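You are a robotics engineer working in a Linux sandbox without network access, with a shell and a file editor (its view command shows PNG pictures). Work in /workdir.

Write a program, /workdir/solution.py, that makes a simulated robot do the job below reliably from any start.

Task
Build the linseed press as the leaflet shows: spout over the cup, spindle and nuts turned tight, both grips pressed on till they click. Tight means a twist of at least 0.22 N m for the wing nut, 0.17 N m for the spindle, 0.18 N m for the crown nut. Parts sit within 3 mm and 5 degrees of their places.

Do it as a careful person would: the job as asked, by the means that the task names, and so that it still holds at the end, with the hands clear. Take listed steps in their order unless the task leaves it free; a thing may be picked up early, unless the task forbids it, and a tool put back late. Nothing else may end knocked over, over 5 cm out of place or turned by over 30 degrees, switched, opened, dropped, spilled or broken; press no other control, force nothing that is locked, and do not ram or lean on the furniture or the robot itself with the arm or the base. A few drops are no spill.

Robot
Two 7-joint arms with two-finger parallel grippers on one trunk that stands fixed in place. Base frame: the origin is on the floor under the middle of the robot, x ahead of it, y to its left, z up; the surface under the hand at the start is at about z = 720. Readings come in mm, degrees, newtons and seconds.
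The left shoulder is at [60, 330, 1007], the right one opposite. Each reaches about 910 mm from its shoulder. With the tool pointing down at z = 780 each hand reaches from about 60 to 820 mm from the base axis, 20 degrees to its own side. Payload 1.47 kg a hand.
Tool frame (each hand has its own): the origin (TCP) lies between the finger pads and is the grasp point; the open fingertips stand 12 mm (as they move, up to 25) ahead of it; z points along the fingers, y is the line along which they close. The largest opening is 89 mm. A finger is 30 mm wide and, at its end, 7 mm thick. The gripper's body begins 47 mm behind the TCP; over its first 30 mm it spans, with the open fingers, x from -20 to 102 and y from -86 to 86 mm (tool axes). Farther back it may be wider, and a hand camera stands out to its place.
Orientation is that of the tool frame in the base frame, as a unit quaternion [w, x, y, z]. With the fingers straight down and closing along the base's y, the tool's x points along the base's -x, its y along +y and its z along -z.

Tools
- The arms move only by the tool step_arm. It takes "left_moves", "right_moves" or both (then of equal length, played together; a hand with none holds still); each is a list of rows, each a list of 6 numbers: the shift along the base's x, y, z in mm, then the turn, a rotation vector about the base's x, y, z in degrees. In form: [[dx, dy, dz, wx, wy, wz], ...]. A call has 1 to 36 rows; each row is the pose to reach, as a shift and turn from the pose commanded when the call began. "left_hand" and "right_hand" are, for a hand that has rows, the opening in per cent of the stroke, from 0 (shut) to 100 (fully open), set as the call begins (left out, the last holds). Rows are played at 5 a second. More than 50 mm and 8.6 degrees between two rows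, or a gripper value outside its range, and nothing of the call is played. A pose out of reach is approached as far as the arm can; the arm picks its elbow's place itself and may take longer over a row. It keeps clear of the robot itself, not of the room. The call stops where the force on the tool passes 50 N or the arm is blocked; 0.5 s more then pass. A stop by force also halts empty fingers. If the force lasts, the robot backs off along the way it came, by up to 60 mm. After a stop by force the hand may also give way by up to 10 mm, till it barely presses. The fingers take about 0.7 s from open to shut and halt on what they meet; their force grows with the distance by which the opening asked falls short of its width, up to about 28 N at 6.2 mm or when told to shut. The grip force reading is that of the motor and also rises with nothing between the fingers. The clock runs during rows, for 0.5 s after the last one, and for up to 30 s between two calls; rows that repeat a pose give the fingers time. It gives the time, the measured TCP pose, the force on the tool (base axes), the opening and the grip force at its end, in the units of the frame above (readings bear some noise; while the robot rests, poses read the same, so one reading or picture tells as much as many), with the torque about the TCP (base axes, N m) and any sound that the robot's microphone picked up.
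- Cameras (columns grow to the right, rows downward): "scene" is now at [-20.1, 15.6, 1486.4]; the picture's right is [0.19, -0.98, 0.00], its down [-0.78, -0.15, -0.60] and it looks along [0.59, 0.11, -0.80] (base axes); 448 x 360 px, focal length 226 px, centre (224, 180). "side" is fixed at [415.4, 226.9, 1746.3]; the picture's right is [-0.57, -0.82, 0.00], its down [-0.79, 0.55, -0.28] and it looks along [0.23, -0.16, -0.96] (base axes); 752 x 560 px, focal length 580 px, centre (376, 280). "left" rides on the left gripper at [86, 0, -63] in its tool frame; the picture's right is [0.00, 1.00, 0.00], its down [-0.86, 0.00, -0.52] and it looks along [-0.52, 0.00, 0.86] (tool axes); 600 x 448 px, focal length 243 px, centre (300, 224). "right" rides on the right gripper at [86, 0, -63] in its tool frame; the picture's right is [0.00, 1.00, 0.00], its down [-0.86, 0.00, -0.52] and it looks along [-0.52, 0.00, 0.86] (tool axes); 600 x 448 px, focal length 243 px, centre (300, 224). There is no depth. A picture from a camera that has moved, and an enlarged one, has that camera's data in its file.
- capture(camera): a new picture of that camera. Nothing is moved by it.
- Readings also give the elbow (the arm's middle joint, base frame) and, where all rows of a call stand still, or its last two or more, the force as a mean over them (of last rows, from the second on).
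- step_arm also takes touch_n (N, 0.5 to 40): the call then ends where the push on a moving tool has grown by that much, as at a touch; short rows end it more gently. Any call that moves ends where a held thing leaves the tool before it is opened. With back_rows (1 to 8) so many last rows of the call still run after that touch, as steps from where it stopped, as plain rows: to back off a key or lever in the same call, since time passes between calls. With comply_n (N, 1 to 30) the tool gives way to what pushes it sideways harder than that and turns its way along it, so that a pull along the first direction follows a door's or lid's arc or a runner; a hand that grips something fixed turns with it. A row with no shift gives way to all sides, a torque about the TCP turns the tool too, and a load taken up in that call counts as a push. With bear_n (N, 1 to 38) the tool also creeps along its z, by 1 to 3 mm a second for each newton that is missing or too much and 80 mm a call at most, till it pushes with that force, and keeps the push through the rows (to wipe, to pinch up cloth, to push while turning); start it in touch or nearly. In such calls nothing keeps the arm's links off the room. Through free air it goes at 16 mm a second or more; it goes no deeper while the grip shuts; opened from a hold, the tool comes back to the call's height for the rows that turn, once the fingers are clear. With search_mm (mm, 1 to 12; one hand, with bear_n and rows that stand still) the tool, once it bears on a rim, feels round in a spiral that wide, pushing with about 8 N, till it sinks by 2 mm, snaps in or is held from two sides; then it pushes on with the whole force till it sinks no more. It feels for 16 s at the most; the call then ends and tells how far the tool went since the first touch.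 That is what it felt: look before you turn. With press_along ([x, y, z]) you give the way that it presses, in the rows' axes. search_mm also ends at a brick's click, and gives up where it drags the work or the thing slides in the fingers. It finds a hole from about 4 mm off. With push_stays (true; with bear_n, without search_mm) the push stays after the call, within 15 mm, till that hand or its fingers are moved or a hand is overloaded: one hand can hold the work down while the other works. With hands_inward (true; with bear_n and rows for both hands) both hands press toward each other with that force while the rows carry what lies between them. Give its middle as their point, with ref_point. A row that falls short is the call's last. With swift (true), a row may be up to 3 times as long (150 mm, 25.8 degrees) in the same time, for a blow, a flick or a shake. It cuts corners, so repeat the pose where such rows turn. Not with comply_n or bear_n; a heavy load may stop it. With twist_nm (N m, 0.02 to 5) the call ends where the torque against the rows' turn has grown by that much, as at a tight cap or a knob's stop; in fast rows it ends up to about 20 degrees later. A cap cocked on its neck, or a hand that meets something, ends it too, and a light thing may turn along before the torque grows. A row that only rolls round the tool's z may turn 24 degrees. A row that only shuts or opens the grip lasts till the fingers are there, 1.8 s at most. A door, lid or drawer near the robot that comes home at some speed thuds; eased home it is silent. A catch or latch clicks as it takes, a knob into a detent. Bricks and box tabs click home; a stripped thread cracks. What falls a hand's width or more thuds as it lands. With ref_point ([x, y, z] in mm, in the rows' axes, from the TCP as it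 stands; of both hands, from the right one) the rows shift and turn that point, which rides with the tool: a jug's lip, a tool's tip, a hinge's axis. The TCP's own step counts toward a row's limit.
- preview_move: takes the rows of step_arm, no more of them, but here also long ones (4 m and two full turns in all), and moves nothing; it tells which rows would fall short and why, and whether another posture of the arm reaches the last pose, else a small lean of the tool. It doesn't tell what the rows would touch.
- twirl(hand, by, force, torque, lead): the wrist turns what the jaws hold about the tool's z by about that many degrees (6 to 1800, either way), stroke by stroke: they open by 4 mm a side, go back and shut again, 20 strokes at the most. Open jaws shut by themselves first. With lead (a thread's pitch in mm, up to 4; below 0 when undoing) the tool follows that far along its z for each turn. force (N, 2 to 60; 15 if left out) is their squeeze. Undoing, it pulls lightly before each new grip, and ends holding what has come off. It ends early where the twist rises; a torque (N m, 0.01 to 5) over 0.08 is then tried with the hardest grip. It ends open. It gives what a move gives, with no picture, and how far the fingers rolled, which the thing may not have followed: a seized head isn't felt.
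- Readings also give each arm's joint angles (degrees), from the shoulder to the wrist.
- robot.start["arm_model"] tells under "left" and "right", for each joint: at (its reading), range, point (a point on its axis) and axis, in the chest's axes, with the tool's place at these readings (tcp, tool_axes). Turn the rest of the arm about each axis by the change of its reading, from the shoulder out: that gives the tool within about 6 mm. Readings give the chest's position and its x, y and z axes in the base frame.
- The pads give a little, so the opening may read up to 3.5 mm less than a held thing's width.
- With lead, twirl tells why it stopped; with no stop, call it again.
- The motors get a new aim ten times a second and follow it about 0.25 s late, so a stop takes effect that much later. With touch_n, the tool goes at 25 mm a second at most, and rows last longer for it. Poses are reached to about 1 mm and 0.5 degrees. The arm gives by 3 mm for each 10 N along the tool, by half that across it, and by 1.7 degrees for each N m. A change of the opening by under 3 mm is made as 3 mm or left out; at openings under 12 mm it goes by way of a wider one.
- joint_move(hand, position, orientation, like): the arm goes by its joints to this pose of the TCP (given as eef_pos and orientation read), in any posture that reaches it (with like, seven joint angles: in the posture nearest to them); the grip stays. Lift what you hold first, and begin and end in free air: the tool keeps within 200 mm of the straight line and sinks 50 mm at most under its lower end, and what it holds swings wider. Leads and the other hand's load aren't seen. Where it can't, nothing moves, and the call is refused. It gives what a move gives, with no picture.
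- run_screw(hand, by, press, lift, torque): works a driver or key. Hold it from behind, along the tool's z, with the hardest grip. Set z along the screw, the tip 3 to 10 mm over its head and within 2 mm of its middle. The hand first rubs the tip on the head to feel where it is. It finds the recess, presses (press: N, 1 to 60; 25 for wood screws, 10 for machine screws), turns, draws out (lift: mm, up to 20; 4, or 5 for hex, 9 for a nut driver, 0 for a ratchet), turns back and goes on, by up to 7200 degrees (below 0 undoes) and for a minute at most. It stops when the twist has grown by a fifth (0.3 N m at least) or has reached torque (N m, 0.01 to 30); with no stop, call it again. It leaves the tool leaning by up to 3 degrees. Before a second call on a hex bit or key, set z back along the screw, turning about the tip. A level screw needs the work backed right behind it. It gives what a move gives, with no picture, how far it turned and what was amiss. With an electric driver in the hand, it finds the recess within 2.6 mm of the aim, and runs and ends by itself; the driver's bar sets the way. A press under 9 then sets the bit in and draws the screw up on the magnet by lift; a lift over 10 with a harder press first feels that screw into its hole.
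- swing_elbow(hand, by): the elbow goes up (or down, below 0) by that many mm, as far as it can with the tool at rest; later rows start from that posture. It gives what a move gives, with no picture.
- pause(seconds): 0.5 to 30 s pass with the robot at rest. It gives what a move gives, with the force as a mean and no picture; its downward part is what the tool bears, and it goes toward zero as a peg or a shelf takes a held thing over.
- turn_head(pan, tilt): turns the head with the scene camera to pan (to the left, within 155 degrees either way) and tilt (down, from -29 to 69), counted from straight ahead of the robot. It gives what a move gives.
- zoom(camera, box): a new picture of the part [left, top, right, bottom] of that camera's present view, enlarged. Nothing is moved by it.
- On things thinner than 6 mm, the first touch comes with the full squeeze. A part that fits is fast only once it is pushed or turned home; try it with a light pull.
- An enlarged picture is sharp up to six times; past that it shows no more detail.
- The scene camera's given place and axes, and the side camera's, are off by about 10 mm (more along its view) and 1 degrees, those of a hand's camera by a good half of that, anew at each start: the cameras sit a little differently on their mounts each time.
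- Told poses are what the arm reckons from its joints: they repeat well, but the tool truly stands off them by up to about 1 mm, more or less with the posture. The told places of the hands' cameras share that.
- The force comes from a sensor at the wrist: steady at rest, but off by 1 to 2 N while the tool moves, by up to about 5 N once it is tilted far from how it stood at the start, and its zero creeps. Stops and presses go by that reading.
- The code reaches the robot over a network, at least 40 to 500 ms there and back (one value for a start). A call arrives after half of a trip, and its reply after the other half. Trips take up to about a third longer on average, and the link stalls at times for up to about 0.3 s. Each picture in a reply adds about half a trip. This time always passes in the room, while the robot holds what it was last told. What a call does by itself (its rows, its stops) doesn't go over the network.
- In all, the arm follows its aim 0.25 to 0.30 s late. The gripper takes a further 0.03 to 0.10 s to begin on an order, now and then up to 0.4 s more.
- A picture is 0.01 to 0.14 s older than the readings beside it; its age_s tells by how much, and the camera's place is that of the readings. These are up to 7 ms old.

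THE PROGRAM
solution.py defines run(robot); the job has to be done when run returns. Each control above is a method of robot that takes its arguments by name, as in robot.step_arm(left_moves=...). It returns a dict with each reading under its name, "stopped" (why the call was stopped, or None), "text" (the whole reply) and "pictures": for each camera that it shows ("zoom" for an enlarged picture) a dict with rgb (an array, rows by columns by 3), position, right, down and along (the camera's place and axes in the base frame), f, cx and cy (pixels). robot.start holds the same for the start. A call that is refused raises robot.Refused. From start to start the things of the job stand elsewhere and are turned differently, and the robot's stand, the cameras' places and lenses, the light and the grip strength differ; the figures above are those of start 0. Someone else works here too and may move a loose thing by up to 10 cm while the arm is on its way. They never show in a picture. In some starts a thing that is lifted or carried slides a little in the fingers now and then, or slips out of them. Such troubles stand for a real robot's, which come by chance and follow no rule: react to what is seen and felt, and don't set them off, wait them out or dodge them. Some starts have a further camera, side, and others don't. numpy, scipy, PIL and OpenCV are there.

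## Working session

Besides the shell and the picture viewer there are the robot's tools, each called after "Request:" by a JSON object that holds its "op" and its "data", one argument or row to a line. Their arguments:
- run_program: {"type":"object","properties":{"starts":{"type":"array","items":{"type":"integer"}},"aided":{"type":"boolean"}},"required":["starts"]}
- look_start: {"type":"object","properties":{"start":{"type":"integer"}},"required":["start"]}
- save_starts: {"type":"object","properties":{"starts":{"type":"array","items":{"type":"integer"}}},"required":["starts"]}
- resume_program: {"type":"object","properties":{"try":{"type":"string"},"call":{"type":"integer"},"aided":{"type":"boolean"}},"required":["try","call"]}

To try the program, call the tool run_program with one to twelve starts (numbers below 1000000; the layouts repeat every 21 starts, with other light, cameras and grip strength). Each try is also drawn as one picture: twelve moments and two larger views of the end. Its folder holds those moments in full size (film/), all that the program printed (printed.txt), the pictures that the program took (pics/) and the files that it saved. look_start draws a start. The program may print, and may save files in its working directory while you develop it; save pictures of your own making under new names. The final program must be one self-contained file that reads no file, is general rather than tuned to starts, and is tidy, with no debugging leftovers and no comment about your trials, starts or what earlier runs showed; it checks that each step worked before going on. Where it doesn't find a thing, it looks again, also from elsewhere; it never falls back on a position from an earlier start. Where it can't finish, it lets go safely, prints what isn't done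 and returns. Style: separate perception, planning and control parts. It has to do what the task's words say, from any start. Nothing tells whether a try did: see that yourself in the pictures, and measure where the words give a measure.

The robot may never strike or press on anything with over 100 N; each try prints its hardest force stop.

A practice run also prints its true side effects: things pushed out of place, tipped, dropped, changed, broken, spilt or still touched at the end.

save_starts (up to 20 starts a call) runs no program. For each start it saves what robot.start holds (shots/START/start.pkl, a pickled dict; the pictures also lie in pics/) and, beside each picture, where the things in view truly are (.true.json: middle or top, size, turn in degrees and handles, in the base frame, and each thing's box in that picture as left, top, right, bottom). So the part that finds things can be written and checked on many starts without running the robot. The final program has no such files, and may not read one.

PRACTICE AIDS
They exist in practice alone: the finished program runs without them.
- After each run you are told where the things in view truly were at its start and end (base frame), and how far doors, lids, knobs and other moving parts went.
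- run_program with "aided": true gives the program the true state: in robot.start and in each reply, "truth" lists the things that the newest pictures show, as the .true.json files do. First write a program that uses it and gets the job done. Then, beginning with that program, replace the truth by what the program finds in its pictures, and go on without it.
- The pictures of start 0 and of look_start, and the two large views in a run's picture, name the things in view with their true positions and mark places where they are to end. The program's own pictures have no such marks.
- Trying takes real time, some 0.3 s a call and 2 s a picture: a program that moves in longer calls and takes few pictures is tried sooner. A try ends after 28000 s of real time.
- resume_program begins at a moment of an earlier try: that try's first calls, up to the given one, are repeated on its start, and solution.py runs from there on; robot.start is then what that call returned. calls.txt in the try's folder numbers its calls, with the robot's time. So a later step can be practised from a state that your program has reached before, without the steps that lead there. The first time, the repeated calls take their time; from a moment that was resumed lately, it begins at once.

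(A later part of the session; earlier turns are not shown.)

```bash
cd /workdir; cat src/a_*.py src/b_*.py
```

```text
import collections
import contextlib
import copy
import functools
import itertools
import re

import cv2
import numpy as np
from scipy.spatial.transform import Rotation

# =============================================================================
# Geometry: poses are 4x4 matrices, lengths are mm and angles are degrees
# =============================================================================

X, Y, Z = np.eye(3)


def norm(v):
    return float(np.linalg.norm(v))


def unit(v):
    v = np.asarray(v, float)
    return v / np.maximum(np.linalg.norm(v, axis=-1, keepdims=True), 1e-12)


def wrap(angle, period=360.0):
    return (angle + period / 2) % period - period / 2


def bearing(v):
    return float(np.degrees(np.arctan2(v[1], v[0])))


def heading(angle):
    return np.array([np.cos(np.radians(angle)), np.sin(np.radians(angle)), 0.0])


def angle_between(a, b):
    return float(np.degrees(np.arccos(np.clip(unit(a) @ unit(b), -1, 1))))


def rotation(vector):
    """The matrix of a rotation vector."""
    return cv2.Rodrigues(np.radians(np.asarray(vector, float)))[0]


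def rotation_vector(matrix):
    return np.degrees(Rotation.from_matrix(matrix[:3, :3]).as_rotvec())


def frame(position=(0, 0, 0), axes=None):
    pose = np.eye(4)
    pose[:3, 3] = position
    if axes is not None:
        pose[:3, :3] = axes[:3, :3]
    return pose


def shift(x=0.0, y=0.0, z=0.0):
    return frame((x, y, z))


def turn(x=0.0, y=0.0, z=0.0):
    return frame(axes=rotation((x, y, z)))


def inverse(pose):
    back = pose[:3, :3].T
    return frame(-back @ pose[:3, 3], back)


def thinned(points, spacing):
    """One point from each cube of that size."""
    return points[np.unique((points // spacing) @ (1.0, 4096.0, 4096.0 ** 2), return_index=True)[1]]


def apply(pose, points):
    return np.asarray(points, float) @ pose[:3, :3].T + pose[:3, 3]


def moved(pose, by):
    return frame(pose[:3, 3] + by, pose)


def turned_about(pose, pivot, vector):
    """The pose after a turn by a rotation vector about a point, both in the base frame."""
    matrix = rotation(vector)
    return frame(pivot + matrix @ (pose[:3, 3] - pivot), matrix @ pose[:3, :3])


def swing(source, target):
    """The shortest rotation vector that takes one direction to another."""
    return unit(np.cross(source, target)) * angle_between(source, target)


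def between(a, b, share):
    """The pose at a share of the straight way from a to b."""
    vector = rotation_vector(b[:3, :3] @ a[:3, :3].T)
    return frame(a[:3, 3] + share * (b[:3, 3] - a[:3, 3]), rotation(vector * share) @ a[:3, :3])


def distance(a, b):
    """How far two poses are apart, as a length and an angle."""
    return norm(a[:3, 3] - b[:3, 3]), norm(rotation_vector(a[:3, :3] @ b[:3, :3].T))


def lean(pose):
    return angle_between(pose[:3, 2], Z)


def yaw(pose):
    return bearing(pose[:3, 0])


class Solid:
    """A convex or hollow piece of a shape, described by a flat outline in its own frame."""

    SKIN = 0.25  # a ray is hidden only where it runs deeper than this through the solid

    def __init__(self, outline, low, high, place, drawn, opaque=True):
        self.outline = np.array(outline, float)
        self.low, self.high = np.array(low, float), np.array(high, float)
        self.place = np.eye(4) if place is None else place
        self.back = inverse(self.place)
        self.drawn, self.opaque = drawn, opaque
        self.cell = max(0.1, np.ptp(self.outline, axis=0).max() / 700)
        self.corner = self.outline.min(0) - 1
        raster = np.zeros(((self.outline.max(0) + 1 - self.corner) / self.cell).astype(int)[::-1], np.uint8)
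        cv2.fillPoly(raster, [np.round((self.outline - self.corner) / self.cell).astype(np.int32)], 1)
        self.raster = cv2.distanceTransform(raster, cv2.DIST_L2, 3) * self.cell > self.SKIN + self.cell

    def placed(self, pose):
        other = copy.copy(self)
        other.place = pose @ self.place
        other.back = inverse(other.place)
        return other

    def rim(self, step):
        """Evenly spread points on the flat outline."""
        return np.vstack([np.linspace(a, b, int(norm(b - a) / step) + 1, endpoint=False)
                          for a, b in zip(self.outline, np.roll(self.outline, -1, 0))])

    def covers(self, a, b):
        rows, columns = self.raster.shape
        i = np.clip(((a - self.corner[0]) / self.cell + 0.5).astype(int), 0, columns - 1)
        j = np.clip(((b - self.corner[1]) / self.cell + 0.5).astype(int), 0, rows - 1)
        return self.raster[j, i]

    def hides(self, points, eye):
        """Which of the points cannot be seen from the eye, both in the shape's frame."""
        start = apply(self.back, points)
        ray = apply(self.back, eye) - start
        ray[np.abs(ray) < 1e-9] = 1e-9
        a, b = (self.low - start) / ray, (self.high - start) / ray
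        enter = np.maximum(np.minimum(a, b).max(1), 0)
        leave = np.minimum(np.maximum(a, b).min(1), 1)
        hidden = leave > enter
        if hidden.any():
            steps = enter[hidden, None] + (leave - enter)[hidden, None] * np.linspace(0.01, 0.99, 28) ** 1.4
            hidden[hidden] = self.inside(start[hidden, None] + steps[..., None] * ray[hidden, None]).any(1)
        return hidden

    @staticmethod
    def line(a, b, step):
        count = max(1, int(norm(b - a) / step))
        share = (np.arange(count)[:, None] + 0.5) / count
        return a + share * (b - a), np.tile(unit(b - a), (count, 1))

    def edges(self, eye, step):
        """Points and tangents on the sharp edges and on the silhouette, in the shape's frame."""
        pieces = self.local_edges(apply(self.back, eye), step) if self.drawn else []
        if not pieces:
            return np.zeros((0, 3)), np.zeros((0, 3))
        points, tangents = (np.vstack(column) for column in zip(*pieces))
        return apply(self.place, points), tangents @ self.place[:3, :3].T


class Lathe(Solid):
    """A profile of (radius, z) corners turned about z. A third entry marks a corner as smooth."""

    def __init__(self, profile, place=None, drawn=True):
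        self.sharp = [corner[:2] for corner in profile if len(corner) == 2 and corner[0] > 0]
        outline = np.array([corner[:2] for corner in profile], float)
        self.sides = [(a, b) for a, b in zip(outline[:-1], outline[1:]) if b[1] > a[1] and a[0] + b[0] > 0]
        radius = outline[:, 0].max()
        low, high = (-radius, -radius, outline[:, 1].min()), (radius, radius, outline[:, 1].max())
        outline = outline.copy()
        outline[outline[:, 0] == 0, 0] = -1
        super().__init__(outline, low, high, place, drawn)

    def inside(self, p):
        return self.covers(np.hypot(p[..., 0], p[..., 1]), p[..., 2])

    def surface(self, step):
        rings = []
        for radius, z in self.rim(step):
            angles = np.linspace(0, 2 * np.pi, int(2 * np.pi * max(radius, 0) / step) + 1, endpoint=False)
            rings.append(np.column_stack([radius * np.cos(angles), radius * np.sin(angles), 0 * angles + z]))
        return apply(self.place, np.vstack(rings))

    def local_edges(self, eye, step):
        pieces = []
        for radius, z in self.sharp:
            angles = np.linspace(0, 2 * np.pi, max(8, int(2 * np.pi * radius / step)), endpoint=False)
            c, s = np.cos(angles), np.sin(angles)
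            pieces.append((np.column_stack([radius * c, radius * s, 0 * c + z]), np.column_stack([-s, c, 0 * c])))
        for (r0, z0), (r1, z1) in self.sides:
            cosine = (r0 + (r1 - r0) / (z1 - z0) * (eye[2] - z0)) / max(np.hypot(eye[0], eye[1]), 1e-6)
            if abs(cosine) < 1 and np.hypot(r1 - r0, z1 - z0) > step / 2:
                for sign in (1, -1):
                    radial = heading(bearing(eye) + sign * np.degrees(np.arccos(cosine)))
                    pieces.append(self.line(r0 * radial + z0 * Z, r1 * radial + z1 * Z, step))
        return pieces


class Prism(Solid):
    """An outline of (x, y) corners drawn out along z."""

    def __init__(self, outline, bottom, top, place=None, drawn=True, opaque=True):
        outline = np.array(outline, float)
        super().__init__(outline, (*outline.min(0), bottom), (*outline.max(0), top), place, drawn, opaque)

    def inside(self, p):
        level = (p[..., 2] > self.low[2] + self.SKIN) & (p[..., 2] < self.high[2] - self.SKIN)
        return level & self.covers(p[..., 0], p[..., 1])

    def surface(self, step):
        cap = np.mgrid[self.low[0]:self.high[0]:step, self.low[1]:self.high[1]:step].reshape(2, -1).T
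        cap, rim = cap[self.covers(*cap.T)], self.rim(step)
        levels = np.linspace(self.low[2], self.high[2], int((self.high[2] - self.low[2]) / step) + 2)
        layers = [(rim, z) for z in levels] + [(cap, levels[0]), (cap, levels[-1])]
        return apply(self.place, np.vstack([np.column_stack([flat, np.full(len(flat), z)]) for flat, z in layers]))

    def local_edges(self, eye, step):
        corners = np.column_stack([self.outline, np.zeros(len(self.outline))])
        bottom, top = self.low[2] * Z, self.high[2] * Z
        pieces = []
        for before, corner, after in zip(np.roll(corners, 1, 0), corners, np.roll(corners, -1, 0)):
            if norm(after - corner) > step / 2:
                pieces += [self.line(corner + level, after + level, step) for level in (bottom, top)]
            facing = [np.cross(side, eye - corner)[2] > 0 for side in (corner - before, after - corner)]
            if facing[0] != facing[1] or angle_between(corner - before, after - corner) > 40:
                pieces.append(self.line(corner + bottom, corner + top, step))
        return pieces


def block(xs, ys, zs, place=None, **looks):
    return Prism([(xs[0], ys[0]), (xs[1], ys[0]), (xs[1], ys[1]), (xs[0], ys[1])], *zs, place, **looks)


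def rounded(corners, radius):
    """A convex, anticlockwise outline with its corners rounded."""
    corners = np.array(corners, float)
    outline = []
    for before, corner, after in zip(np.roll(corners, 1, 0), corners, np.roll(corners, -1, 0)):
        first = bearing(corner - before) - 90
        sweep = wrap(bearing(after - corner) - 90 - first)
        centre = corner - heading(first + sweep / 2)[:2] * radius / np.cos(np.radians(sweep / 2))
        outline += [centre + radius * heading(a)[:2] for a in np.linspace(first, first + sweep, 5)]
    return outline


class Shape:
    """A union of solids."""

    def __init__(self, *solids):
        self.solids = solids
        corners = np.vstack([apply(s.place, list(itertools.product(*zip(s.low, s.high)))) for s in solids])
        self.low, self.high = corners.min(0), corners.max(0)
        self.middle = (self.low + self.high) / 2
        self.radius = norm(self.high - self.low) / 2
        self.corners = np.array(list(itertools.product(*zip(self.low, self.high))))

    def hides(self, points, eye):
        hidden = np.zeros(len(points), bool)
        for solid in self.solids:
            if solid.opaque:
                hidden[~hidden] = solid.hides(points[~hidden], eye)
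        return hidden

    def surface(self):
        return np.vstack([solid.surface(1.2) for solid in self.solids]).astype(np.float32)

    def placed(self, pose):
        return [solid.placed(pose) for solid in self.solids]

    def edges(self, eye, step):
        points, tangents = zip(*(solid.edges(eye, step) for solid in self.solids))
        return np.vstack(points), np.vstack(tangents)


# =============================================================================
# The kit and the hand: shapes in their own frames, z up as the leaflet draws them
# =============================================================================

TABLE = 720.0
ROD_X, ROD_TOP, SEAT_Y = 68.0, 182.0, -79.0
PIN_X, PIN_TOP = 52.0, 28.0
RACK_PEG_X, RACK_TOP = 60.0, 12.0


class Hold:
    """Where the fingers may close on a part: along a span of the z axis of a frame that stands at place in it.

    turns lists the ways that the fingers may close, counted from that frame's y; None allows all.
    With wall, they close on a wall that far from the axis.
    """

    def __init__(self, width, span, place=np.eye(4), turns=None, cost=0.0, wall=0.0):
        self.width, self.span, self.place, self.cost, self.wall = width, span, place, cost, wall
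        self.turns = range(0, 360, 15) if turns is None else [a + half for a in turns for half in (0, 180)]


class Kind:
    """A sort of part.

    period: after how many degrees about z it looks the same again, 0 if it is round.
    handles: holds by which it can be drawn over the table, but not lifted.
    rests: the turns about x that it can lie in; the first `usual` of them are those of a kit laid out.
    staged: those in which it may be set down between two grasps; from these it tips into the next lower rest.
    two_ended: it is the same upside down. soft: it bears only a light grip.
    """

    def __init__(self, name, solids, colour, count=1, period=0, holds=(), handles=(), rests=(0,), usual=1,
                 staged=(0, 25, 90), two_ended=False, soft=False):
        self.name, self.colour, self.count, self.period = name, colour, count, period
        self.shape, self.holds, self.handles = Shape(*solids), holds, handles
        self.rests, self.usual, self.staged, self.two_ended, self.soft = rests, usual, staged, two_ended, soft

    def resting(self, x, y, angle, rest=0, spin=0):
        """The pose on the table with the part's middle over x, y."""
        pose = turn(z=angle) @ turn(x=rest) @ turn(z=spin)
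        middle = apply(pose, self.shape.middle)
        return moved(pose, (x - middle[0], y - middle[1], TABLE - self.depth(rest, spin)))

    @functools.cache
    def depth(self, rest, spin):
        return float(apply(turn(x=rest) @ turn(z=spin), self.shape.surface)[:, 2].min())

    def settled(self, pose):
        """The pose that the part tips into when it is let go on the table like this."""
        rest = max((rest for rest in self.rests if rest < lean(pose) + 8), default=lean(pose))
        if lean(pose) - rest < 8:
            return pose
        pose = turned_about(pose, pose[:3, 3], unit(swing(pose[:3, 2], Z)) * (lean(pose) - rest))
        return moved(pose, (TABLE - apply(pose, self.shape.surface)[:, 2].min()) * Z)

    def headings(self, rest, step):
        """The turns about the vertical that look different in that rest."""
        period = self.period if rest % 180 == 0 else 360
        return np.arange(0, period, step) if period else [0]


def both_ends(make):
    return [make(turn(z=angle)) for angle in (0, 180)]


BASE = Kind("base", [
    Prism(rounded([(-97.8, 57.8), (-97.8, -29.8), (-49.7, -107.8), (49.7, -107.8), (97.8, -29.8), (97.8, 57.8)], 15),
          1.5, 13.7),
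    *both_ends(lambda end: Lathe([(0, 12), (3.9, 12, 0), (3.9, 180), (3, ROD_TOP), (0, ROD_TOP)], end @ shift(ROD_X))),
    Lathe([(0, -0.5), (18, -0.5, 0), (18, 46, 0), (48, 46, 0), (48, 51.7), (0, 51.7)]),
    Lathe([(22.2, 14), (25.3, 14, 0), (25.3, 18.4), (23.8, 18.4), (22.2, 17, 0)], shift(y=SEAT_Y)),
    *[block((42.6, 46.5), (-6, 6), (51, 57.5), turn(z=angle), drawn=False) for angle in (90, 20, 160, -38, -142)],
    *[block(xs, (-48, -43), (51, 57.5), drawn=False) for xs in ((-15, -10.5), (10.5, 15))],
], "green", period=360)

RACK = Kind("rack", [
    block((-85, 85), (-28, 28), (0, 11)),
    Lathe([(6.6, 11, 0), (11.9, 11, 0), (11.9, 40.5), (6.6, 40.5)]),
    *both_ends(lambda end: Lathe([(0, 11), (4, 11), (4, 52), (0, 52)], end @ shift(RACK_PEG_X), drawn=False)),
], "wood", period=180)

CUP = Kind("cup", [
    Lathe([(0, 0), (19, 0), (21, 2), (21, 31.9), (19.4, 33), (17.9, 31.9), (17.9, 3, 0), (0, 3)]),
], "steel", holds=[Hold(42, (3, 31))], rests=(0, 90, 180))

PAN = Kind("pan", [
    Lathe([(0, 0), (42, 0), (42, 17.1), (39, 17.1), (39, 3), (5, 3), (5, 8.7), (3.5, 11.2), (0, 11.2)]),
    *[block(xs, (-65.8, -41), (0, 17.1)) for xs in ((-9.6, -6.9), (6.9, 9.6))],
    block((-9.6, 9.6), (-65.8, -41), (0, 3), drawn=False),
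], "steel", period=360, rests=(0, 180),
    holds=[Hold(84, (1, 17), turns=range(45, 136, 15)), Hold(7.4, (5, 17), cost=8, wall=38.3)])

PLATE = Kind("plate", [
    Lathe([(5.5, 0), (21.6, 0), (21.6, 10.4), (20.1, 12), (18.3, 12), (17.3, 11, 0), (16.4, 12), (12.4, 12),
           (11.4, 11, 0), (10.4, 12), (5.5, 12)]),
], "brass", holds=[Hold(43.2, (0.5, 10.4))], rests=(0, 180, 90))

RING = Kind("ring", [
    Lathe([(22.2, 4.7), (25.6, 4.7, 0), (25.6, 0), (29.2, 0), (29.2, 17.1), (28.5, 17.9), (25.2, 17.9), (25.2, 20.8),
           (24.2, 21.8), (23.2, 21.8), (22.2, 20.8)]),
], "steel", count=3, holds=[Hold(58.4, (0.5, 17))], rests=(0, 180, 90))

PUCK = Kind("puck", [
    Lathe([(0, 0), (19.7, 0, 0), (20.8, 1.2), (20.8, 22.8), (19.7, 24), (0, 24)]),
], "wood", holds=[Hold(41.6, (2, 22))], rests=(0, 90), two_ended=True, soft=True)

PISTON = Kind("piston", [
    Lathe([(0, 0), (20.3, 0, 0), (21.7, 1.5), (21.7, 19), (20.7, 20), (12, 20, 0), (12, 35), (11, 36, 0), (0, 36)]),
], "green", holds=[Hold(24, (21, 35)), Hold(43.4, (2, 19), cost=2)], rests=(0, 90, 180, 122))

PILLAR = Kind("pillar", [
    Lathe([(4.55, 1.5), (6.1, 0), (10, 0), (10, 125), (6.1, 125), (4.55, 123.5)]),
], "steel", count=2, holds=[Hold(20, (95, 124)), Hold(20, (60, 90), cost=2)], rests=(90, 0), usual=0, staged=(0, 90),
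    two_ended=True)

CROSSHEAD = Kind("crosshead", [
    *both_ends(lambda end: Lathe([(4.7, 0), (14, 0), (14, 17.6), (4.7, 17.6)], end @ shift(ROD_X))),
    *both_ends(lambda end: Prism([(14, 0), (58, 0), (58, 14.5), (14, 20.5)], -9, 9, end @ turn(x=90))),
    Lathe([(6.5, 0), (17, 0), (17, 23.6), (8, 23.6), (6.5, 22.2)]),
], "green", period=180, rests=(0, 90, 180), staged=(0, 50, 90),
    holds=[Hold(34, (1, 23), turns=(-15, 0, 15)), *[Hold(18, (1, 16), shift(x), turns=(0,), cost=6) for x in (-36, 36)],
           Hold(23.6, (-16, 16), shift(z=11.8) @ turn(x=90), turns=(0,))],
    handles=[Hold(28, (1, 17), shift(x), turns=range(-45, 46, 15)) for x in (-ROD_X, ROD_X)])

WASHER = Kind("washer", [
    Lathe([(4.55, 1.05), (5.55, 0), (12, 0), (12, 6), (5.55, 6), (4.55, 4.95)]),
], "steel", count=2, holds=[Hold(24, (0, 6))], two_ended=True)

WING_NUT = Kind("wing nut", [
    Lathe([(4.3, 0), (9.1, 0), (9.1, 11.6), (4.3, 11.6)]),
    *both_ends(lambda end: Prism([(8, 0.6), (9.3, 0.6), (19.7, 12.8), (19.1, 19.1), (14.2, 19.8), (7.9, 11.6)],
                                 -1.7, 1.7, end @ turn(x=90))),
], "brass", count=2, period=180, rests=(0, 132, 90, 180), staged=(0, 25, 38, 90, 132),
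    holds=[Hold(18.2, (0, 11.5), turns=(0,)), Hold(18.2, (0, 11.5), turns=(-20, 20), cost=5),
           Hold(39.4, (12, 19), turns=(90,), cost=8)])

SPINDLE_BODY = Lathe([(0, 0), (3, 0), (4.8, 3.1, 0), (4.8, 23, 0), (5.85, 23), (5.85, 53, 0), (12.8, 53, 0), (13.8, 54.1),
                      (13.8, 66.1, 0), (12.8, 67.2), (2.9, 67.2, 0), (2.9, 90.2, 0), (2, 91.5), (0, 91.5)])
SPINDLE = Kind("spindle", [
    SPINDLE_BODY, Lathe([(0, 67), (6, 67, 0), (6, 78.8, 0), (0, 78.8)], drawn=False),
], "steel", holds=[Hold(27.8, (54, 66)), Hold(11.7, (14, 51), cost=5)], rests=(80, 114), staged=(80,))
SPINDLE_WITH_DRIVE = Shape(SPINDLE_BODY, block((-5.9, 5.9), (-3.9, 3.9), (67.2, 78.6)))

BAR = Kind("bar", [
    *both_ends(lambda end: Lathe([(0, 0), (12, 0), (12, 11), (4, 11, 0), (4, 26.3), (3, PIN_TOP), (0, PIN_TOP)],
                                 end @ shift(PIN_X))),
    *both_ends(lambda end: Prism([(12, -8.45), (44, -6.3), (44, 6.3), (12, 8.45)], 0, 11.9, end)),
    block((-13.3, 13.3), (-11.4, 11.4), (0, 11.9)),
    block((-6.45, 6.45), (-4.5, 4.5), (6, 11.9), opaque=False),
], "green", period=180, rests=(0, 90, 118), staged=(0, 20, 50, 90),
    holds=[Hold(22.8, (0.5, 11.5), turns=(0,)), *[Hold(8, (13, 26), shift(x), cost=12) for x in (-PIN_X, PIN_X)],
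           Hold(11.9, (-11, 11), shift(z=5.95) @ turn(x=90), turns=(0,))])

CROWN = Kind("crown nut", [
    Lathe([(3.2, 10), (3.2, 0), (13.4, 0), (13.4, 15.3), (11, 18, 0), (6, 20.3, 0), (0, 21)]),
], "brass", holds=[Hold(26.8, (0.5, 15))], rests=(0, 90, 180))

GRIP = Kind("grip", [
    Lathe([(0, 17), (4.2, 17, 0), (4.2, 1.2), (5.5, 0), (9.5, 0), (11.5, 18), (11.5, 28, 0), (9, 33), (0, 33)]),
], "wood", count=2, holds=[Hold(23, (17, 29))], rests=(90, 83.7, 0, 180), usual=2, staged=(0, 90))

KINDS = [BASE, RACK, CROSSHEAD, BAR, PISTON, PLATE, CROWN, WING_NUT, PUCK, GRIP, PAN, RING, CUP, WASHER, SPINDLE, PILLAR]

STROKE = 88.8
CAMERA_MOUNT = frame((86, 0, -63), np.array([[0, 1, 0], [-0.85618, 0, -0.51668], [-0.51668, 0, 0.85618]]).T)
PAD_HALF, PAD_SETBACK, PAD_LENGTH = 14.65, 1.55, 37.4


def fingertip(opening):
    """How far the fingertips stand ahead of the TCP."""
    return np.sqrt(55 ** 2 - (opening / 2 - 9) ** 2) - 30.45


FINGER = Shape(
    Prism(rounded([(-PAD_HALF, -38.95), (PAD_HALF, -38.95), (PAD_HALF, -PAD_SETBACK), (-PAD_HALF, -PAD_SETBACK)], 3),
          -2.1, -0.06),
    Prism([(-15.8, -40.1), (15.8, -40.1)] + rounded([(-15.8, -40), (15.8, -40), (15.8, 0), (-15.8, 0)], 4.2)[10:],
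          -7.07, -2.1),
    block((-7.7, 7.7), (-40, -11.55), (-14.04, -7.07)),
    block((-12, 12), (-62, -33), (-28, -7.5), drawn=False),
    block((-8, 8), (-56, -40.6), (-25, -3), drawn=False),
)


def finger_shape(opening):
    """Both fingers in the tool frame."""
    return Shape(*[solid for side in (0, 180)
                   for solid in FINGER.placed(turn(z=side) @ shift(0, opening / 2, fingertip(opening)) @ turn(x=90))])
```

```bash
cd /workdir; cat src/f_*.py
```

```text
# =============================================================================
# Planning: postures of the arms and free ways for them
# =============================================================================

DOWN = turn(y=180)
FINGER_MARGINS = (0.9, 4.0)  # mm: the least that will do, and what is comfortable
BODY_MARGINS = (4.0, 8.0)
TRAVEL_MARGIN = 22.0
LINK_RADIUS = 52.0


class Chain:
    """The joints of one arm."""

    FREE = [0, 1, 3, 4, 5]  # the upper arm's roll stays at zero, which keeps the elbow up
    ROLL_LIMIT = 166.0
    STRAIGHT = 28.0  # the elbow's angle when the arm is all but stretched
    TUCKED = (-5, 0, 95, 0, 90)  # the middle joints with the hand drawn in and high up

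    def __init__(self, start, side):
        model = start["arm_model"][side]
        chest = frame(start["chest position"], np.array(start["chest axes"]).T)
        self.zero, self.limits = np.array(model["at"]), np.array(model["range"])
        self.points = apply(chest, model["point"])
        self.axes = unit(np.array(model["axis"]) @ chest[:3, :3].T)
        self.tool = chest @ frame(model["tcp"], np.array(model["tool_axes"]).T)
        self.shoulder = self.points[0]
        self.roll_sense = float(np.sign(self.axes[6] @ self.tool[:3, 2]))
        self.longest = norm(self.points[3] - self.points[1]) + norm(self.points[5] - self.points[3])
        self.twists = np.zeros((7, 4, 4))
        for twist, point, axis in zip(self.twists, self.points, self.axes):
            twist[:3, :3] = np.cross(np.eye(3), axis)
            twist[:3, 3] = np.cross(point, axis)

    def forward(self, angles):
        """The tool poses for rows of joint angles, and a point and the axis of each joint."""
        turns = np.radians(angles - self.zero)[..., None, None]
        steps = np.eye(4) + np.sin(turns) * self.twists + (1 - np.cos(turns)) * (self.twists @ self.twists)
        for k in range(1, 7):
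            steps[:, k] = steps[:, k - 1] @ steps[:, k]
        points, axes = (np.einsum("njab,jb->nja", steps[..., :3, :3], v) for v in (self.points, self.axes))
        return steps[:, 6] @ self.tool, points + steps[..., :3, 3], axes

    def solve(self, poses):
        """Joint angles for each pose, and a cost that is infinite where it is out of reach."""
        poses = np.asarray(poses)
        aims, which = np.unique(np.round(np.column_stack([poses[:, :3, 3], 200 * poses[:, :3, 2]])), axis=0, return_inverse=True)
        outward = aims[:, :3] - self.shoulder
        angles = np.tile([0.0, 0, 0, 90, 0, 80, 0], (len(aims), 1))
        angles[:, 0] = np.degrees(np.arctan2(outward[:, 1], outward[:, 0])) * self.axes[0, 2]
        error, busy = np.zeros((len(aims), 6)), np.arange(len(aims))
        for _ in range(30):
            tools, points, axes = self.forward(angles[busy])
            error[busy] = aims[busy] - np.column_stack([tools[:, :3, 3], 200 * tools[:, :3, 2]])
            slope = np.concatenate([np.cross(axes, tools[:, None, :3, 3] - points),
                                    np.cross(axes, 200 * tools[:, None, :3, 2])], axis=2)[:, self.FREE]
            step = np.degrees(np.linalg.solve(slope @ slope.transpose(0, 2, 1) + 30 * np.eye(5), slope @ error[busy, :, None]))[..., 0]
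            largest = np.abs(step).max(1)
            angles[np.ix_(busy, self.FREE)] += step / np.maximum(largest / 18, 1)[:, None]
            angles[:, 3] = np.maximum(angles[:, 3], self.STRAIGHT)
            busy = busy[largest > 0.1]
            if not len(busy):
                break
        tools, points, axes = (values[which] for values in self.forward(angles))
        angles, missed = angles[which], np.linalg.norm(error, axis=1)[which]
        sine = np.einsum("na,na->n", np.cross(tools[:, :3, 0], poses[:, :3, 0]), axes[:, 6])
        angles[:, 6] = np.degrees(np.arctan2(sine, np.einsum("na,na->n", tools[:, :3, 0], poses[:, :3, 0])))
        spare = self.longest - np.linalg.norm(points[:, 5] - self.shoulder, axis=1)
        cost = (0.012 * np.abs(angles[:, 6]) + 0.02 * np.abs(angles[:, 4])
                + 0.15 * np.maximum(25 - spare, 0) + 0.15 * np.maximum(15 - np.abs(angles[:, 5]), 0))
        across = -poses[:, 1, 3] * np.sign(self.shoulder[1])
        good = self.allows(angles) & (missed < 2) & (spare > 6) & (across < 260)
        return angles, np.where(good, cost, np.inf)

    def allows(self, angles):
        within = np.all((angles > self.limits[:, 0] + 6) & (angles < self.limits[:, 1] - 6), axis=-1)
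        return within & (angles[..., 3] >= self.STRAIGHT) & (np.abs(angles[..., 6]) < self.ROLL_LIMIT)

    def links_clear(self, angles, terrain, margin=0.0):
        """For each posture, whether the forearm and the wrist stay off everything."""
        _, points, axes = self.forward(angles)
        elbow, wrist, flange = points[:, 3], points[:, 5], points[:, 6]
        back, outward = np.sign(self.shoulder[1]) * axes[:, 4:6].transpose(1, 0, 2)
        bulge = [wrist + length * back + 38 * outward for length in (0, 45, 90, 135)]
        spine = np.stack([*np.linspace(elbow, wrist - 10 * outward, 9), *bulge, (wrist + flange) / 2, flange], axis=1)
        return terrain.room(spine, LINK_RADIUS + margin).min(1) > 0


def cloud(solids, spacing):
    return thinned(np.vstack([solid.surface(spacing / 2) for solid in solids]), spacing).astype(np.float32)


HAND_BODY = cloud([
    Prism([(-24, -47), (-37, -95), (-37, -160), (37, -160), (37, -95), (24, -47)], -50, 50, turn(x=90)),
    block((-58, -35), (-20, 20), (-120, -80)),
    Prism([(75, -58), (103, -58), (103, -90), (35, -130), (35, -110), (75, -85)], -13, 13, turn(x=90)),
    Lathe([(0, -260), (40, -260), (40, -160), (0, -160)]),
], 8)
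FINGER_CLOUD = cloud([solid.placed(turn(x=90)) for solid in FINGER.solids[:3]], 3)


@functools.cache
def hand_clouds(*openings):
    """Points on the fingers at these openings, and on all the rest of the hand, in the tool frame."""
    fingers, knuckles = [], []
    for opening in openings:
        inner, tip = opening / 2, fingertip(opening)
        outer = min(inner + 52, 87)
        fingers.append(FINGER_CLOUD + np.float32([0, inner, tip]))
        knuckles.append(cloud([
            block((-14, 14), (inner + 3, inner + 20), (tip - 62, tip - 38)),
            Prism([(inner + 7, tip - 40), (inner + 33, tip - 54), (outer, tip - 60 - 0.15 * opening), (outer, tip - 92),
                   (45, -115), (inner, tip - 60)], -8, 8, turn(z=90) @ turn(x=90))], 7))
    fingers, knuckles = (np.vstack([*half, *[points * np.float32([1, -1, 1]) for points in half]]) for half in (fingers, knuckles))
    return fingers, np.vstack([thinned(knuckles, 7), HAND_BODY])


def hand_clear(poses, openings, terrain, level=0):
    """For each tool pose, whether the hand is off everything, barely (level 0) or comfortably (level 1)."""
    fingers, body = hand_clouds(*(round(opening) for opening in openings))
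    clear = terrain.clear(poses, body, BODY_MARGINS[level])
    clear[clear] = terrain.clear(poses[clear], fingers, FINGER_MARGINS[level])
    return clear


class Router:
    """Finds free ways for a hand. load holds points on what it carries, in the tool frame."""

    def __init__(self, chain, terrain, opening, load):
        self.chain, self.terrain, self.opening = chain, terrain, opening
        self.points = thinned(np.vstack([*hand_clouds(round(opening)), load]), 12).astype(np.float32)

    def roomy(self, poses, angles):
        return (self.terrain.clear(poses, self.points, TRAVEL_MARGIN)
                & self.chain.links_clear(angles, self.terrain, TRAVEL_MARGIN / 2))

    def rate(self, poses):
        """The cost of each pose as a place to stop at; infinite where it is out of reach or near anything."""
        angles, costs = self.chain.solve(poses)
        within = np.isfinite(costs)
        if within.any():
            costs[within] += np.where(self.roomy(poses[within], angles[within]), 0, np.inf)
        return costs

    def over(self, end, level):
        """A roomy pose at that level from which the way to the end is straight and free, with its joint angles."""
        inward, rise = -heading(bearing(end[:3, 3] - self.chain.shoulder)), max(level - end[2, 3], 0)
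        backs = np.array([0, 12, 25, 50, 80, 120, 170, 230])
        poses = np.array([moved(end, rise * Z + back * inward) for back in backs])
        angles, costs = self.chain.solve(poses)
        if abs(angles[0, 6]) > self.chain.ROLL_LIMIT:
            costs[0] = 0
        for k in np.flatnonzero(np.isfinite(costs) & (backs <= 1.5 * rise) & self.roomy(poses, angles)):
            if k == 0:
                return poses[k], angles[k]
            way = np.array([between(end, poses[k], share) for share in np.linspace(0, 1, int((rise + backs[k]) / 4))[2:]])
            if (hand_clear(way, (self.opening,), self.terrain).all() and self.terrain.clear(way, self.points, BODY_MARGINS[0]).all()
                    and self.chain.links_clear(np.linspace(self.chain.solve([end])[0][0], angles[k], 10), self.terrain).all()):
                return poses[k], angles[k]
        return None

    def route(self, start, goal, ceiling=TABLE + 490):
        """The lowest two poses, over the start and over the goal, between which the joints can swing freely."""
        for level in np.arange(min(start[2, 3], goal[2, 3]), ceiling, 30):
            ends = self.over(start, level), self.over(goal, level)
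            if all(ends):
                angles = np.linspace(ends[0][1], ends[1][1], int(np.abs(ends[1][1] - ends[0][1]).max() / 1.5) + 10)
                if self.roomy(self.chain.forward(angles)[0], angles).all():
                    return ends
        return None

    def top_of(self, pose):
        """The pose raised till it is roomy, or as far as the arm reaches."""
        poses = np.array([shift(z=rise) @ pose for rise in range(0, 250, 10)])
        angles, costs = self.chain.solve(poses)
        onward = np.isfinite(costs[1:]) & ~self.roomy(poses, angles)[:-1]
        return poses[np.argmin(np.append(onward, False))]

    def is_free(self, first, last, ends):
        """Whether the joints can swing between two postures. The margin may be small near the two ends of a way."""
        angles = np.linspace(first, last, int(np.abs((last - first) * (1, 1, 0, 0.7, 0.5, 0.5, 0.2)).max() / 0.4) + 2)
        poses = self.chain.forward(angles)[0]
        away = np.min([np.linalg.norm(poses[:, :3, 3] - end[:3, 3], axis=1) for end in ends], axis=0)
        if not (self.chain.allows(last) and np.all(poses[:, 2, 2] < -0.15) and self.chain.links_clear(angles, self.terrain).all()):
            return False
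        for margin, beyond in ((TRAVEL_MARGIN, 110), (14.0, 65), (BODY_MARGINS[1], 25), (BODY_MARGINS[0], 0)):
            if not self.terrain.clear(poses[away > beyond], self.points, margin).all():
                return False
            poses, away = poses[away <= beyond], away[away <= beyond]
        return True

    def detour(self, start, goal):
        """Postures along a winding way, found by trying at random from both ends up to a tucked arm. None if there is none."""
        dice, halves = np.random.default_rng(0), []
        for root in self.chain.solve([start, goal])[0]:
            ways, tucked = [[root]], np.array([root[0], *Chain.TUCKED, root[6]])
            for _ in range(1500):
                way = ways[int(len(ways) * dice.random() ** 0.5)]
                posture = way[-1] + dice.random() * (dice.normal(size=7) * (4, 4, 0, 8, 10, 10, 20) + 0.15 * (tucked - way[-1]))
                if self.is_free(way[-1], posture, (start, goal)):
                    ways.append(way + [posture])
                    if self.is_free(posture, tucked, (start, goal)):
                        break
            else:
                return None
            halves.append(ways[-1] + [tucked])
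        postures, way = halves[0][1:] + halves[1][::-1], halves[0][:1]
        while postures:
            free = [k for k, posture in enumerate(postures) if self.is_free(way[-1], posture, (start, goal))]
            if not free:
                return None
            way.append(postures[free[-1]])
            postures = postures[free[-1] + 1:]
        return np.array(way[1:])

    def foot(self, start, goal):
        """A low stop beside the goal, so that a load goes most of the way close over the table. None if there is none."""
        level = TABLE + 50 - apply(frame(axes=goal), self.points)[:, 2].min()
        spots = np.array([goal[:3, 3] + reach * heading(angle) for reach in range(70, 260, 20) for angle in range(0, 360, 20)])
        poses = np.array([frame((*spot[:2], level), goal) for spot in spots])
        lengths = [np.linalg.norm(spots[:, :2] - end[:2, 3], axis=1) for end in (start, goal)]
        angles = self.chain.solve([start, goal, *poses])[0]
        swings = [np.abs(angles - end).max(1) for end in angles[:2]]
        costs = lengths[0] + 3 * lengths[1] + 20 * self.rate(poses) + 4 * (swings[0] + swings[1] - swings[0][1])[2:]
        for k in np.argsort(costs)[:12:2]:
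            if costs[k] < 3 * norm((goal - start)[:2, 3]) and self.route(start, poses[k], max(level, start[2, 3]) + 35):
                return poses[k]
        return None


LINE_OF_SIGHT = turn(y=-18)[:3, 2]  # in the tool frame: where the camera sees well past the fingers


def viewpoints(spot, ranges):
    """Tool poses from which the camera looks at a spot from these distances, and the way that each looks."""
    axes = np.array([turn(z=angle) @ turn(x=aside) @ DOWN @ turn(y=pitch) for angle in range(0, 360, 30)
                     for aside in (0, -25, 25) for pitch in (-20, 0, 18, 40)] * len(ranges))
    ways = axes[:, :3, :3] @ LINE_OF_SIGHT
    axes[:, :3, 3] = spot - ways * np.repeat(ranges, len(axes) // len(ranges))[:, None] - axes[:, :3, :3] @ CAMERA_MOUNT[:3, 3]
    return axes, ways
```

```bash
cd /workdir; cat src/g_*.py src/h_*.py
```

```text
# =============================================================================
# Planning: grasps that suit a part both where it lies and where it is to go
# =============================================================================

TILTS = (0, 10, 20, 30, 45, 60, 75, 90, 98, 105, 120, 135, 150, 165, 180)  # of the fingers against the part's axis
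PICK_GAPS = (8.0, 3.5)  # mm between each finger and the part on the way in
RELEASE_GAPS = (6.0, 3.0)
LEAN_COST = 0.07  # per degree that the tool leans


class Grasp:
    """A tool pose in a part's frame. overhang leads from where the pads press to the part's middle."""

    def __init__(self, pose, width, cost=0.0, overhang=np.zeros(3)):
        self.pose, self.width, self.cost, self.overhang = pose, width, cost, overhang

    def opening(self, gap):
        return min(self.width + 2 * gap, STROKE)


def fits_in_hand(points, width):
    """Whether a part with these points in the tool frame touches the pads only."""
    x, y, z = np.abs(points[:, 0]), np.abs(points[:, 1]), points[:, 2]
    on_fingers = (x < 18) & (z < fingertip(width) + 1) & (y > width / 2 + 0.3)
    on_palm = (x < 105) & (y < 55) & (z < -42)
    return not np.any(on_fingers | on_palm)


@functools.cache
def grasps(kind, hold, tilt):
    """The ways to close the pads on a hold with the fingers tilted that far from pointing down its axis."""
    flip = turn(y=180 * (tilt > 90))
    tilt = min(tilt, 180 - tilt)
    tip, (bottom, top) = fingertip(hold.width), sorted(flip[2, 2] * np.array(hold.span))
    line = np.column_stack([np.zeros((40, 2)), np.linspace(bottom, top, 40)])
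    points = thinned(kind.shape.surface, 2.5)
    found = []
    for signed in {tilt, -tilt}:
        axes = turn(y=signed) @ DOWN
        ends = apply(axes, [(x, 0, z) for x in (-11.6, 11.6) for z in (tip - 4.2, tip - 36)])
        ahead = -np.sign(signed) or 1
        beyonds = (9, 12, 15.8, 22, 3.7 + 23.2 * np.cos(np.radians(tilt))) if tilt else (15.8,)
        for lowest, beyond in itertools.product(np.arange(bottom - 7, top - 2.9, 2), beyonds):
            pose = moved(axes, (ahead * (beyond - 4.2 - (ahead * ends[:, 0]).max()), 0, lowest + 4.2 - ends[:, 2].min()))
            x, _, z = apply(inverse(pose), line).T
            on_pad = (np.abs(x) < PAD_HALF - 1.5) & (z < tip - PAD_SETBACK) & (z > tip - PAD_LENGTH)
            length = on_pad.mean() * (top - bottom)
            if length < min(3.5, 0.5 * (top - bottom)):
                continue
            depth = tip - z[on_pad].min()
            cost = (hold.cost + 4 * (1 - min(length / min(top - bottom, 18), 1)) + 0.08 * abs(x[on_pad].mean())
                    + 0.5 * max(min(12, top - bottom + 3) - depth, 0) + 0.02 * depth)
            for angle in hold.turns if kind.period else (0,):
                place = hold.place @ turn(z=angle) @ shift(y=hold.wall) @ flip
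                grasp = Grasp(place @ pose, hold.width, cost, kind.shape.middle - apply(place, line[on_pad].mean(0)))
                if fits_in_hand(apply(inverse(grasp.pose), points), hold.width):
                    found.append(grasp)
    return found


def alike(period, pose):
    """All poses in which a part with that period is the same as in this one."""
    return [pose @ turn(z=angle) for angle in range(0, 360, period or 15)]


class Site:
    """One end of a transfer: the poses that the part may have there, and the rise from which the hand comes down.

    steepest limits the lean of the tool, and slant the sine of the angle by which the closing line is off level.
    short is how far over its pose the part may be let go.
    """

    def __init__(self, poses, rise, gaps, costs=0.0, steepest=76.0, slant=0.55, short=0.0):
        self.poses, self.rise, self.gaps = np.array(poses), rise, gaps
        self.steepest, self.slant, self.short = steepest, slant, short
        self.costs = np.broadcast_to(costs, len(self.poses))

    def rate(self, chain, candidates, terrain, budgets):
        """For each grasp: its least cost here, the part's pose for that, and how far the fingers may open."""
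        tools = self.poses[None] @ np.array([grasp.pose for grasp in candidates])[:, None]
        tools[..., 2, 3] += self.short
        leans = np.degrees(np.arccos(np.clip(-tools[..., 2, 2], -1, 1)))
        slants = np.abs(tools[..., 2, 1])
        overhangs = np.einsum("pab,gb->gpa", self.poses[:, :2, :3], np.array([grasp.overhang for grasp in candidates]))
        costs = self.costs + LEAN_COST * leans + 25 * slants + 0.07 * np.linalg.norm(overhangs, axis=2)
        costs[(leans > self.steepest) | (slants > self.slant) | (costs > budgets[:, None])] = np.inf
        width, narrow, wide = candidates[0].width, candidates[0].opening(self.gaps[-1]), candidates[0].opening(self.gaps[0])

        def add(rating):
            left = costs < budgets[:, None]
            costs[~left] = np.inf
            if left.any():
                costs[left] += rating(tools[left])

        def reach(poses):
            angles, strain = chain.solve(poses)
            return np.where(chain.links_clear(angles, terrain), strain / 2, np.inf)

        def crowding(poses):
            rating = np.where(hand_clear(poses, (width, narrow), terrain), 2.5, np.inf)
            rating[rating == 2.5] -= 1.5 * hand_clear(poses[rating == 2.5], (width, narrow), terrain, 1)
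            rating[rating == 1.0] -= hand_clear(poses[rating == 1.0], (width, wide), terrain, 1)
            return rating

        finger = FINGER_CLOUD[::9] + np.float32([0, width / 2, fingertip(width)])
        add(lambda poses: np.where(terrain.clear(poses, finger, FINGER_MARGINS[0]), 0, np.inf))
        add(reach)
        add(lambda poses: reach(shift(z=self.rise) @ poses))
        add(crowding)
        rows, best = np.arange(len(candidates)), costs.argmin(1)
        roomy = np.isfinite(costs[rows, best])
        roomy[roomy] = hand_clear(tools[rows, best][roomy], (width, wide), terrain)
        return costs[rows, best], self.poses[best], np.where(roomy, wide, narrow)


Transfer = collections.namedtuple("Transfer", "cost side grasp source pick_opening target release_opening")


def plan_transfer(kind, source, target, terrain, chains, budget=60.0, handles=()):
    """The cheapest way for one hand to take the part from one site to the other, or None."""
    best, holds = None, [*kind.holds, *handles]
    leans = {hold: [np.unique(np.round([lean(pose @ hold.place) for pose in site.poses[::5]])) for site in (source, target)]
             for hold in holds}

    def least_cost(tilt, hold):
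        off = [np.abs(tilt - angles).min() for angles in leans[hold]]
        return hold.cost + LEAN_COST * sum(off) if off[0] <= source.steepest and off[1] <= target.steepest else np.inf

    for tilt, hold, side in sorted(itertools.product(TILTS, holds, chains), key=lambda way: least_cost(*way[:2])):
        if least_cost(tilt, hold) >= budget:
            break
        candidates = grasps(kind, hold, tilt)
        costs = np.array([grasp.cost for grasp in candidates])
        ends = []
        for site in (source, target):
            keep = np.flatnonzero(costs < budget)
            candidates, costs, ends = [candidates[k] for k in keep], costs[keep], [values[keep] for values in ends]
            if candidates:
                more, *end = site.rate(chains[side], candidates, terrain, budget - costs)
                costs, ends = costs + more, ends + end
        if candidates and costs.min() < budget:
            k = costs.argmin()
            budget = costs[k]
            best = Transfer(budget, side, candidates[k], *(values[k] for values in ends))
    return best


def picking_site(thing, terrain):
    """Where a part lies, and how far it has to rise to come clear of a peg or rod that it may be on."""
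    kind, points = thing.kind, thing.points[::10]
    poses = alike(kind.period, thing.pose)
    if kind.two_ended and lean(thing.pose) > 30:
        poses += alike(kind.period, thing.pose @ shift(z=kind.shape.high[2]) @ turn(x=180))
    return Site(poses, max(55.0, 30 - terrain.room(points, 1.5).min()), PICK_GAPS)


def staging_site(thing, terrain, righting=False):
    """Bare spots in easy reach of both hands, and poses there that lean no more than the part does, or (righting) less."""
    kind = thing.kind
    bare = cv2.distanceTransform((terrain.coarse < TABLE + 1).astype(np.uint8), cv2.DIST_L2, 5) * COARSE
    spots = np.mgrid[340:640:15, -300:301:15].reshape(2, -1).T.astype(float)
    room = bare[terrain.cells(spots, COARSE)] - kind.shape.radius
    away = np.linalg.norm(spots - thing.middle[:2], axis=1)
    costs = (0.08 * np.maximum(70 - room, 0) + 0.012 * np.linalg.norm((spots - (480, 0)) * (1, 0.7), axis=1)
             + 0.004 * away + np.where((room < 12) | (away < 60), np.inf, 0))
    rests = [rest for rest in kind.staged if rest < lean(thing.pose) + (-15 if righting else 20)] or kind.staged[:1]
    poses, pose_costs = [], []
    for _ in range(4):
        best = costs.argmin()
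        for rest in rests:
            for angle in range(0, 360 if rest else kind.period or 1, 30):
                pose = kind.resting(*spots[best], angle, rest)
                variants = alike(kind.period, pose)
                poses += variants
                pose_costs += [costs[best] + 0.15 * rest + 3 * pose[0, 2] * (rest > 45)] * len(variants)
        costs[np.linalg.norm(spots - spots[best], axis=1) < 90] = np.inf
    return Site(poses, 30, RELEASE_GAPS, np.array(pose_costs), slant=0.66)


def fingertips_at(point, opening, angles, leans=(0,)):
    """Tool poses that bring the lowest part of the fingertips to a point."""
    poses = []
    for tilt, angle in itertools.product(leans, angles):
        axes = turn(z=angle) @ turn(y=tilt) @ DOWN
        poses.append(moved(axes, point + 4.2 * Z - apply(axes, (-11.6 * np.sign(tilt), 0, fingertip(opening) - 4.2))))
    return np.array(poses)


def best_reach(poses, costs, opening, terrain, chains, ways=((0, 0, 40),)):
    """The side and the index of the cheapest pose that a hand can take, and can go on from by each of the ways.

    None if there is no such pose.
    """
    options = []
    for side, chain in chains.items():
        totals = np.zeros(len(poses)) + (costs[side] if isinstance(costs, dict) else costs)
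        for way in ((0, 0, 0), *ways):
            left = np.isfinite(totals)
            if left.any():
                ends = poses[left]
                ends[:, :3, 3] += np.broadcast_to(way, (len(poses), 3))[left]
                angles, strain = chain.solve(ends)
                clear = np.isfinite(strain) & chain.links_clear(angles, terrain)
                clear[clear] = hand_clear(ends[clear], (opening,), terrain)
                totals[left] += np.where(clear, strain, np.inf)
        options.append((totals.min(), side, int(totals.argmin())))
    return min(options)[1:] if np.isfinite(min(options)[0]) else None


# The hand comes down to pose at that opening, shuts or bears down, and goes by way over the table.
Haul = collections.namedtuple("Haul", "side pose opening way")


def free_run(thing, direction, terrain, longest=110):
    """The way that a thing can slide in a direction with some room all round it."""
    points = thing.points[::10] + 14 * Z
    free = [terrain.room(points + length * direction, 12).min() > 0 for length in range(20, longest + 1, 10)]
    return 10 * (free + [False]).index(False) * direction


def drag(thing, terrain, chains):
    """A haul in which the fingers shut on a part and draw it nearer. Shutting turns a long part that lies askew to them."""
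    kind, whole, others = thing.kind, terrain(), terrain(thing)
    lies_long = kind.period == 180 or 60 < lean(thing.pose) < 120
    for skew in (0, 12, -12, 24, -24, 36, -36, 48, -48) if lies_long else (0,):
        turned = Thing(kind, turned_about(thing.pose, thing.middle, skew * Z))
        site = picking_site(turned, others)
        plan = (others.room(turned.points[::10] + 4 * Z, BODY_MARGINS[0] / 2).min() > 0
                and plan_transfer(kind, site, site, others, chains, handles=kind.handles))
        if not plan:
            continue
        pose, chain = plan.source @ plan.grasp.pose, {plan.side: chains[plan.side]}
        lever = norm((apply(pose, 12 * Z) - thing.middle)[:2])
        opening = plan.pick_opening if not skew else STROKE if hand_clear(pose[None], (STROKE,), whole)[0] else 65
        if lever * np.radians(abs(skew)) > 13 or (skew and not hand_clear(pose[None], (opening,), whole)[0]):
            continue
        outward = bearing(thing.middle - chains[plan.side].shoulder)
        runs = sorted((free_run(turned, -heading(outward + aside), others) for aside in (0, -25, 25)), key=norm)
        for way in (runs[-1], runs[-1] / 2, np.zeros(3)):
            if (skew or way.any()) and best_reach(pose[None], 0, plan.release_opening, others, chain, (way / 2, way, way + 40 * Z)):
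                return Haul(plan.side, pose, opening, way)
    return None


def rake(thing, terrain, chains):
    """A haul in which the shut fingertips bear on a part and draw it nearer."""
    whole, others, fingers = terrain(), terrain(thing), hand_clouds(0)[0]
    spots = thinned(thing.points[whole.room(thing.points, FINGER_MARGINS[0]) > -1.5], 5)
    poses, ways, costs = [], [], []
    for chain, aside in itertools.product(chains.values(), (0, -25, 25)):
        outward = bearing(thing.middle - chain.shoulder) + aside
        run = free_run(thing, -heading(outward), others)
        for way, tip in itertools.product((run, run / 2) if run.any() else (), fingertips_at(Z, 0, (outward + 180,), (15, 30, 45, 58))):
            resting = whole.clear([moved(tip, spot + 2 * Z) for spot in spots], fingers, FINGER_MARGINS[0])
            for spot in spots[resting]:
                poses.append(moved(tip, spot))
                ways.append(way)
                costs.append(0.1 * (norm(np.cross(spot - thing.middle, unit(way))[2]) + spot[2] - TABLE - norm(way)) + 0.04 * abs(aside))
    poses, ways = np.array(poses), np.array(ways)
    found = costs and best_reach(poses, costs, 0, others, chains, ((0, 0, 40), ways / 3, ways * 2 / 3, ways))
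    return Haul(found[0], poses[found[1]], 0, ways[found[1]]) if found else None


# =============================================================================
# Control: the arms
# =============================================================================

class Trouble(Exception):
    """A step did not go as planned; the job looks again and tries anew."""


class OutOfSight(Trouble):
    """No camera can be brought to see a spot."""


class Link:
    """The robot, with the newest readings that it sent and the number of clicks that it has heard."""

    def __init__(self, robot):
        self.robot, self.readings, self.clicks = robot, robot.start, 0

    def call(self, control, **arguments):
        try:
            self.readings = getattr(self.robot, control)(**arguments)
        except self.robot.Refused as refusal:
            raise Trouble(f"{control} was refused: {refusal}") from refusal
        self.clicks += bool(re.search("heard:.*(click|snap)", self.readings["text"]))
        return self.readings


class Arm:
    """One arm with its hand and camera."""

    def __init__(self, link, side):
        self.link, self.side = link, side
        self.chain = Chain(link.robot.start, side)
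        self.eye = Eye(link.robot, self)
        self.aim = self.pose

    def reading(self, name):
        return np.array(self.link.readings[f"{self.side}_{name}"], float)

    @property
    def pose(self):
        return frame(self.reading("eef_pos"), Rotation.from_quat(np.roll(self.reading("orientation"), -1)).as_matrix())

    @property
    def width(self):
        return float(self.reading("gripper_width"))

    @property
    def force(self):
        return self.reading("contact_force")

    @property
    def twist(self):
        """The torque that holds the tool back from turning clockwise, seen from above."""
        return float(self.reading("moment")[2])

    def act(self, control, aim=None, **arguments):
        """Makes a call that moves this arm towards aim. Tells why it was stopped, or None."""
        reply = self.link.call(control, **arguments)
        fell_short = aim is not None and "out of reach" in reply["text"]
        self.aim = self.pose if reply["stopped"] or fell_short or aim is None else aim
        if fell_short and max(distance(self.pose, aim)) > 4:
            return reply["stopped"] or "the arm does not reach that far"
        return reply["stopped"]

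    def play(self, rows, opening=None, **options):
        """Plays rows of shifts and turns."""
        rows = np.round(rows, 3)
        options[f"{self.side}_moves"] = rows.tolist()
        if opening is not None:
            options[f"{self.side}_hand"] = float(np.clip(100 * opening / STROKE, 0, 100))
        aim = frame(self.aim[:3, 3] + rows[-1, :3], rotation(rows[-1, 3:]) @ self.aim[:3, :3])
        return self.act("step_arm", None if "bear_n" in options else aim, **options)

    def move(self, goal, stride=35.0, settle=0, **options):
        """Goes straight to a pose, by at most stride in each row, and rests there for `settle` rows."""
        while True:
            way = np.append(goal[:3, 3] - self.aim[:3, 3], rotation_vector(goal @ inverse(self.aim)))
            count = int(max(norm(way[:3]) / stride, norm(way[3:]) / 7.5)) + 1
            shares = np.minimum(np.arange(1, count + settle + 1) / count, 1)
            stopped = self.play(np.outer(shares, way)[:36], **options)
            if stopped or count <= 36:
                return stopped

    def rise(self, height, stride=25.0, **options):
        return self.move(moved(self.aim, height * Z), stride, **options)

    @property
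    def roll_left(self):
        """How far the wrist can still turn clockwise, seen from above, with some to spare."""
        return 140 - self.chain.roll_sense * float(self.reading("joint angles")[6])

    def roll(self, angle, sink=0.0, stride=18.0, **options):
        """Turns clockwise, seen from above, about the tool's own axis."""
        count = int(abs(angle) / stride) + 1
        return self.play(np.outer(np.arange(1, count + 1) / count, [0, 0, -sink, *(angle * self.aim[:3, 2])]), **options)

    def open_to(self, opening):
        return self.play(np.zeros((1, 6)), opening)

    def shut_on(self, width):
        """Shuts the fingers. Tells whether they have met something of that width."""
        self.open_to(0)
        return -4.5 < self.width - width < 2

    def shut_slowly(self):
        """Shuts the fingers in small steps, as long as they press on nothing. Tells whether they got shut."""
        for opening in [*np.arange(self.width - 10, 12, -10), 0]:
            self.open_to(opening)
            if self.width > opening + 6 or norm(self.force) > 14:
                break
        return norm(self.force) <= 14

    def pinch(self, width):
        """Takes something soft of that width with a few newtons, closing in the smallest steps. Tells whether it is felt."""
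        for squeeze in (1.9, 2.9, 3.9):
            for gap in (6.2, 3.1, 0):
                self.play(np.zeros((3, 6)), width - squeeze + gap)
            if self.reading("gripper_force") > 0.9:
                return self.width - width < 2
        return False

    def swing(self, goal, angles, splits=2):
        """Goes by the joints, in two halves where the whole way is refused."""
        quaternion = np.roll(Rotation.from_matrix(goal[:3, :3]).as_quat(), 1)
        try:
            return self.act("joint_move", goal, hand=self.side, position=goal[:3, 3].tolist(),
                            orientation=quaternion.tolist(), like=angles.tolist())
        except Trouble:
            if not splits:
                raise
        half = (self.reading("joint angles") + angles) / 2
        return (self.swing(self.chain.forward(half[None])[0][0], half, splits - 1)
                or self.swing(goal, angles, splits - 1))

    def swing_to(self, goal):
        return self.swing(goal, self.chain.solve([goal])[0][0])
```

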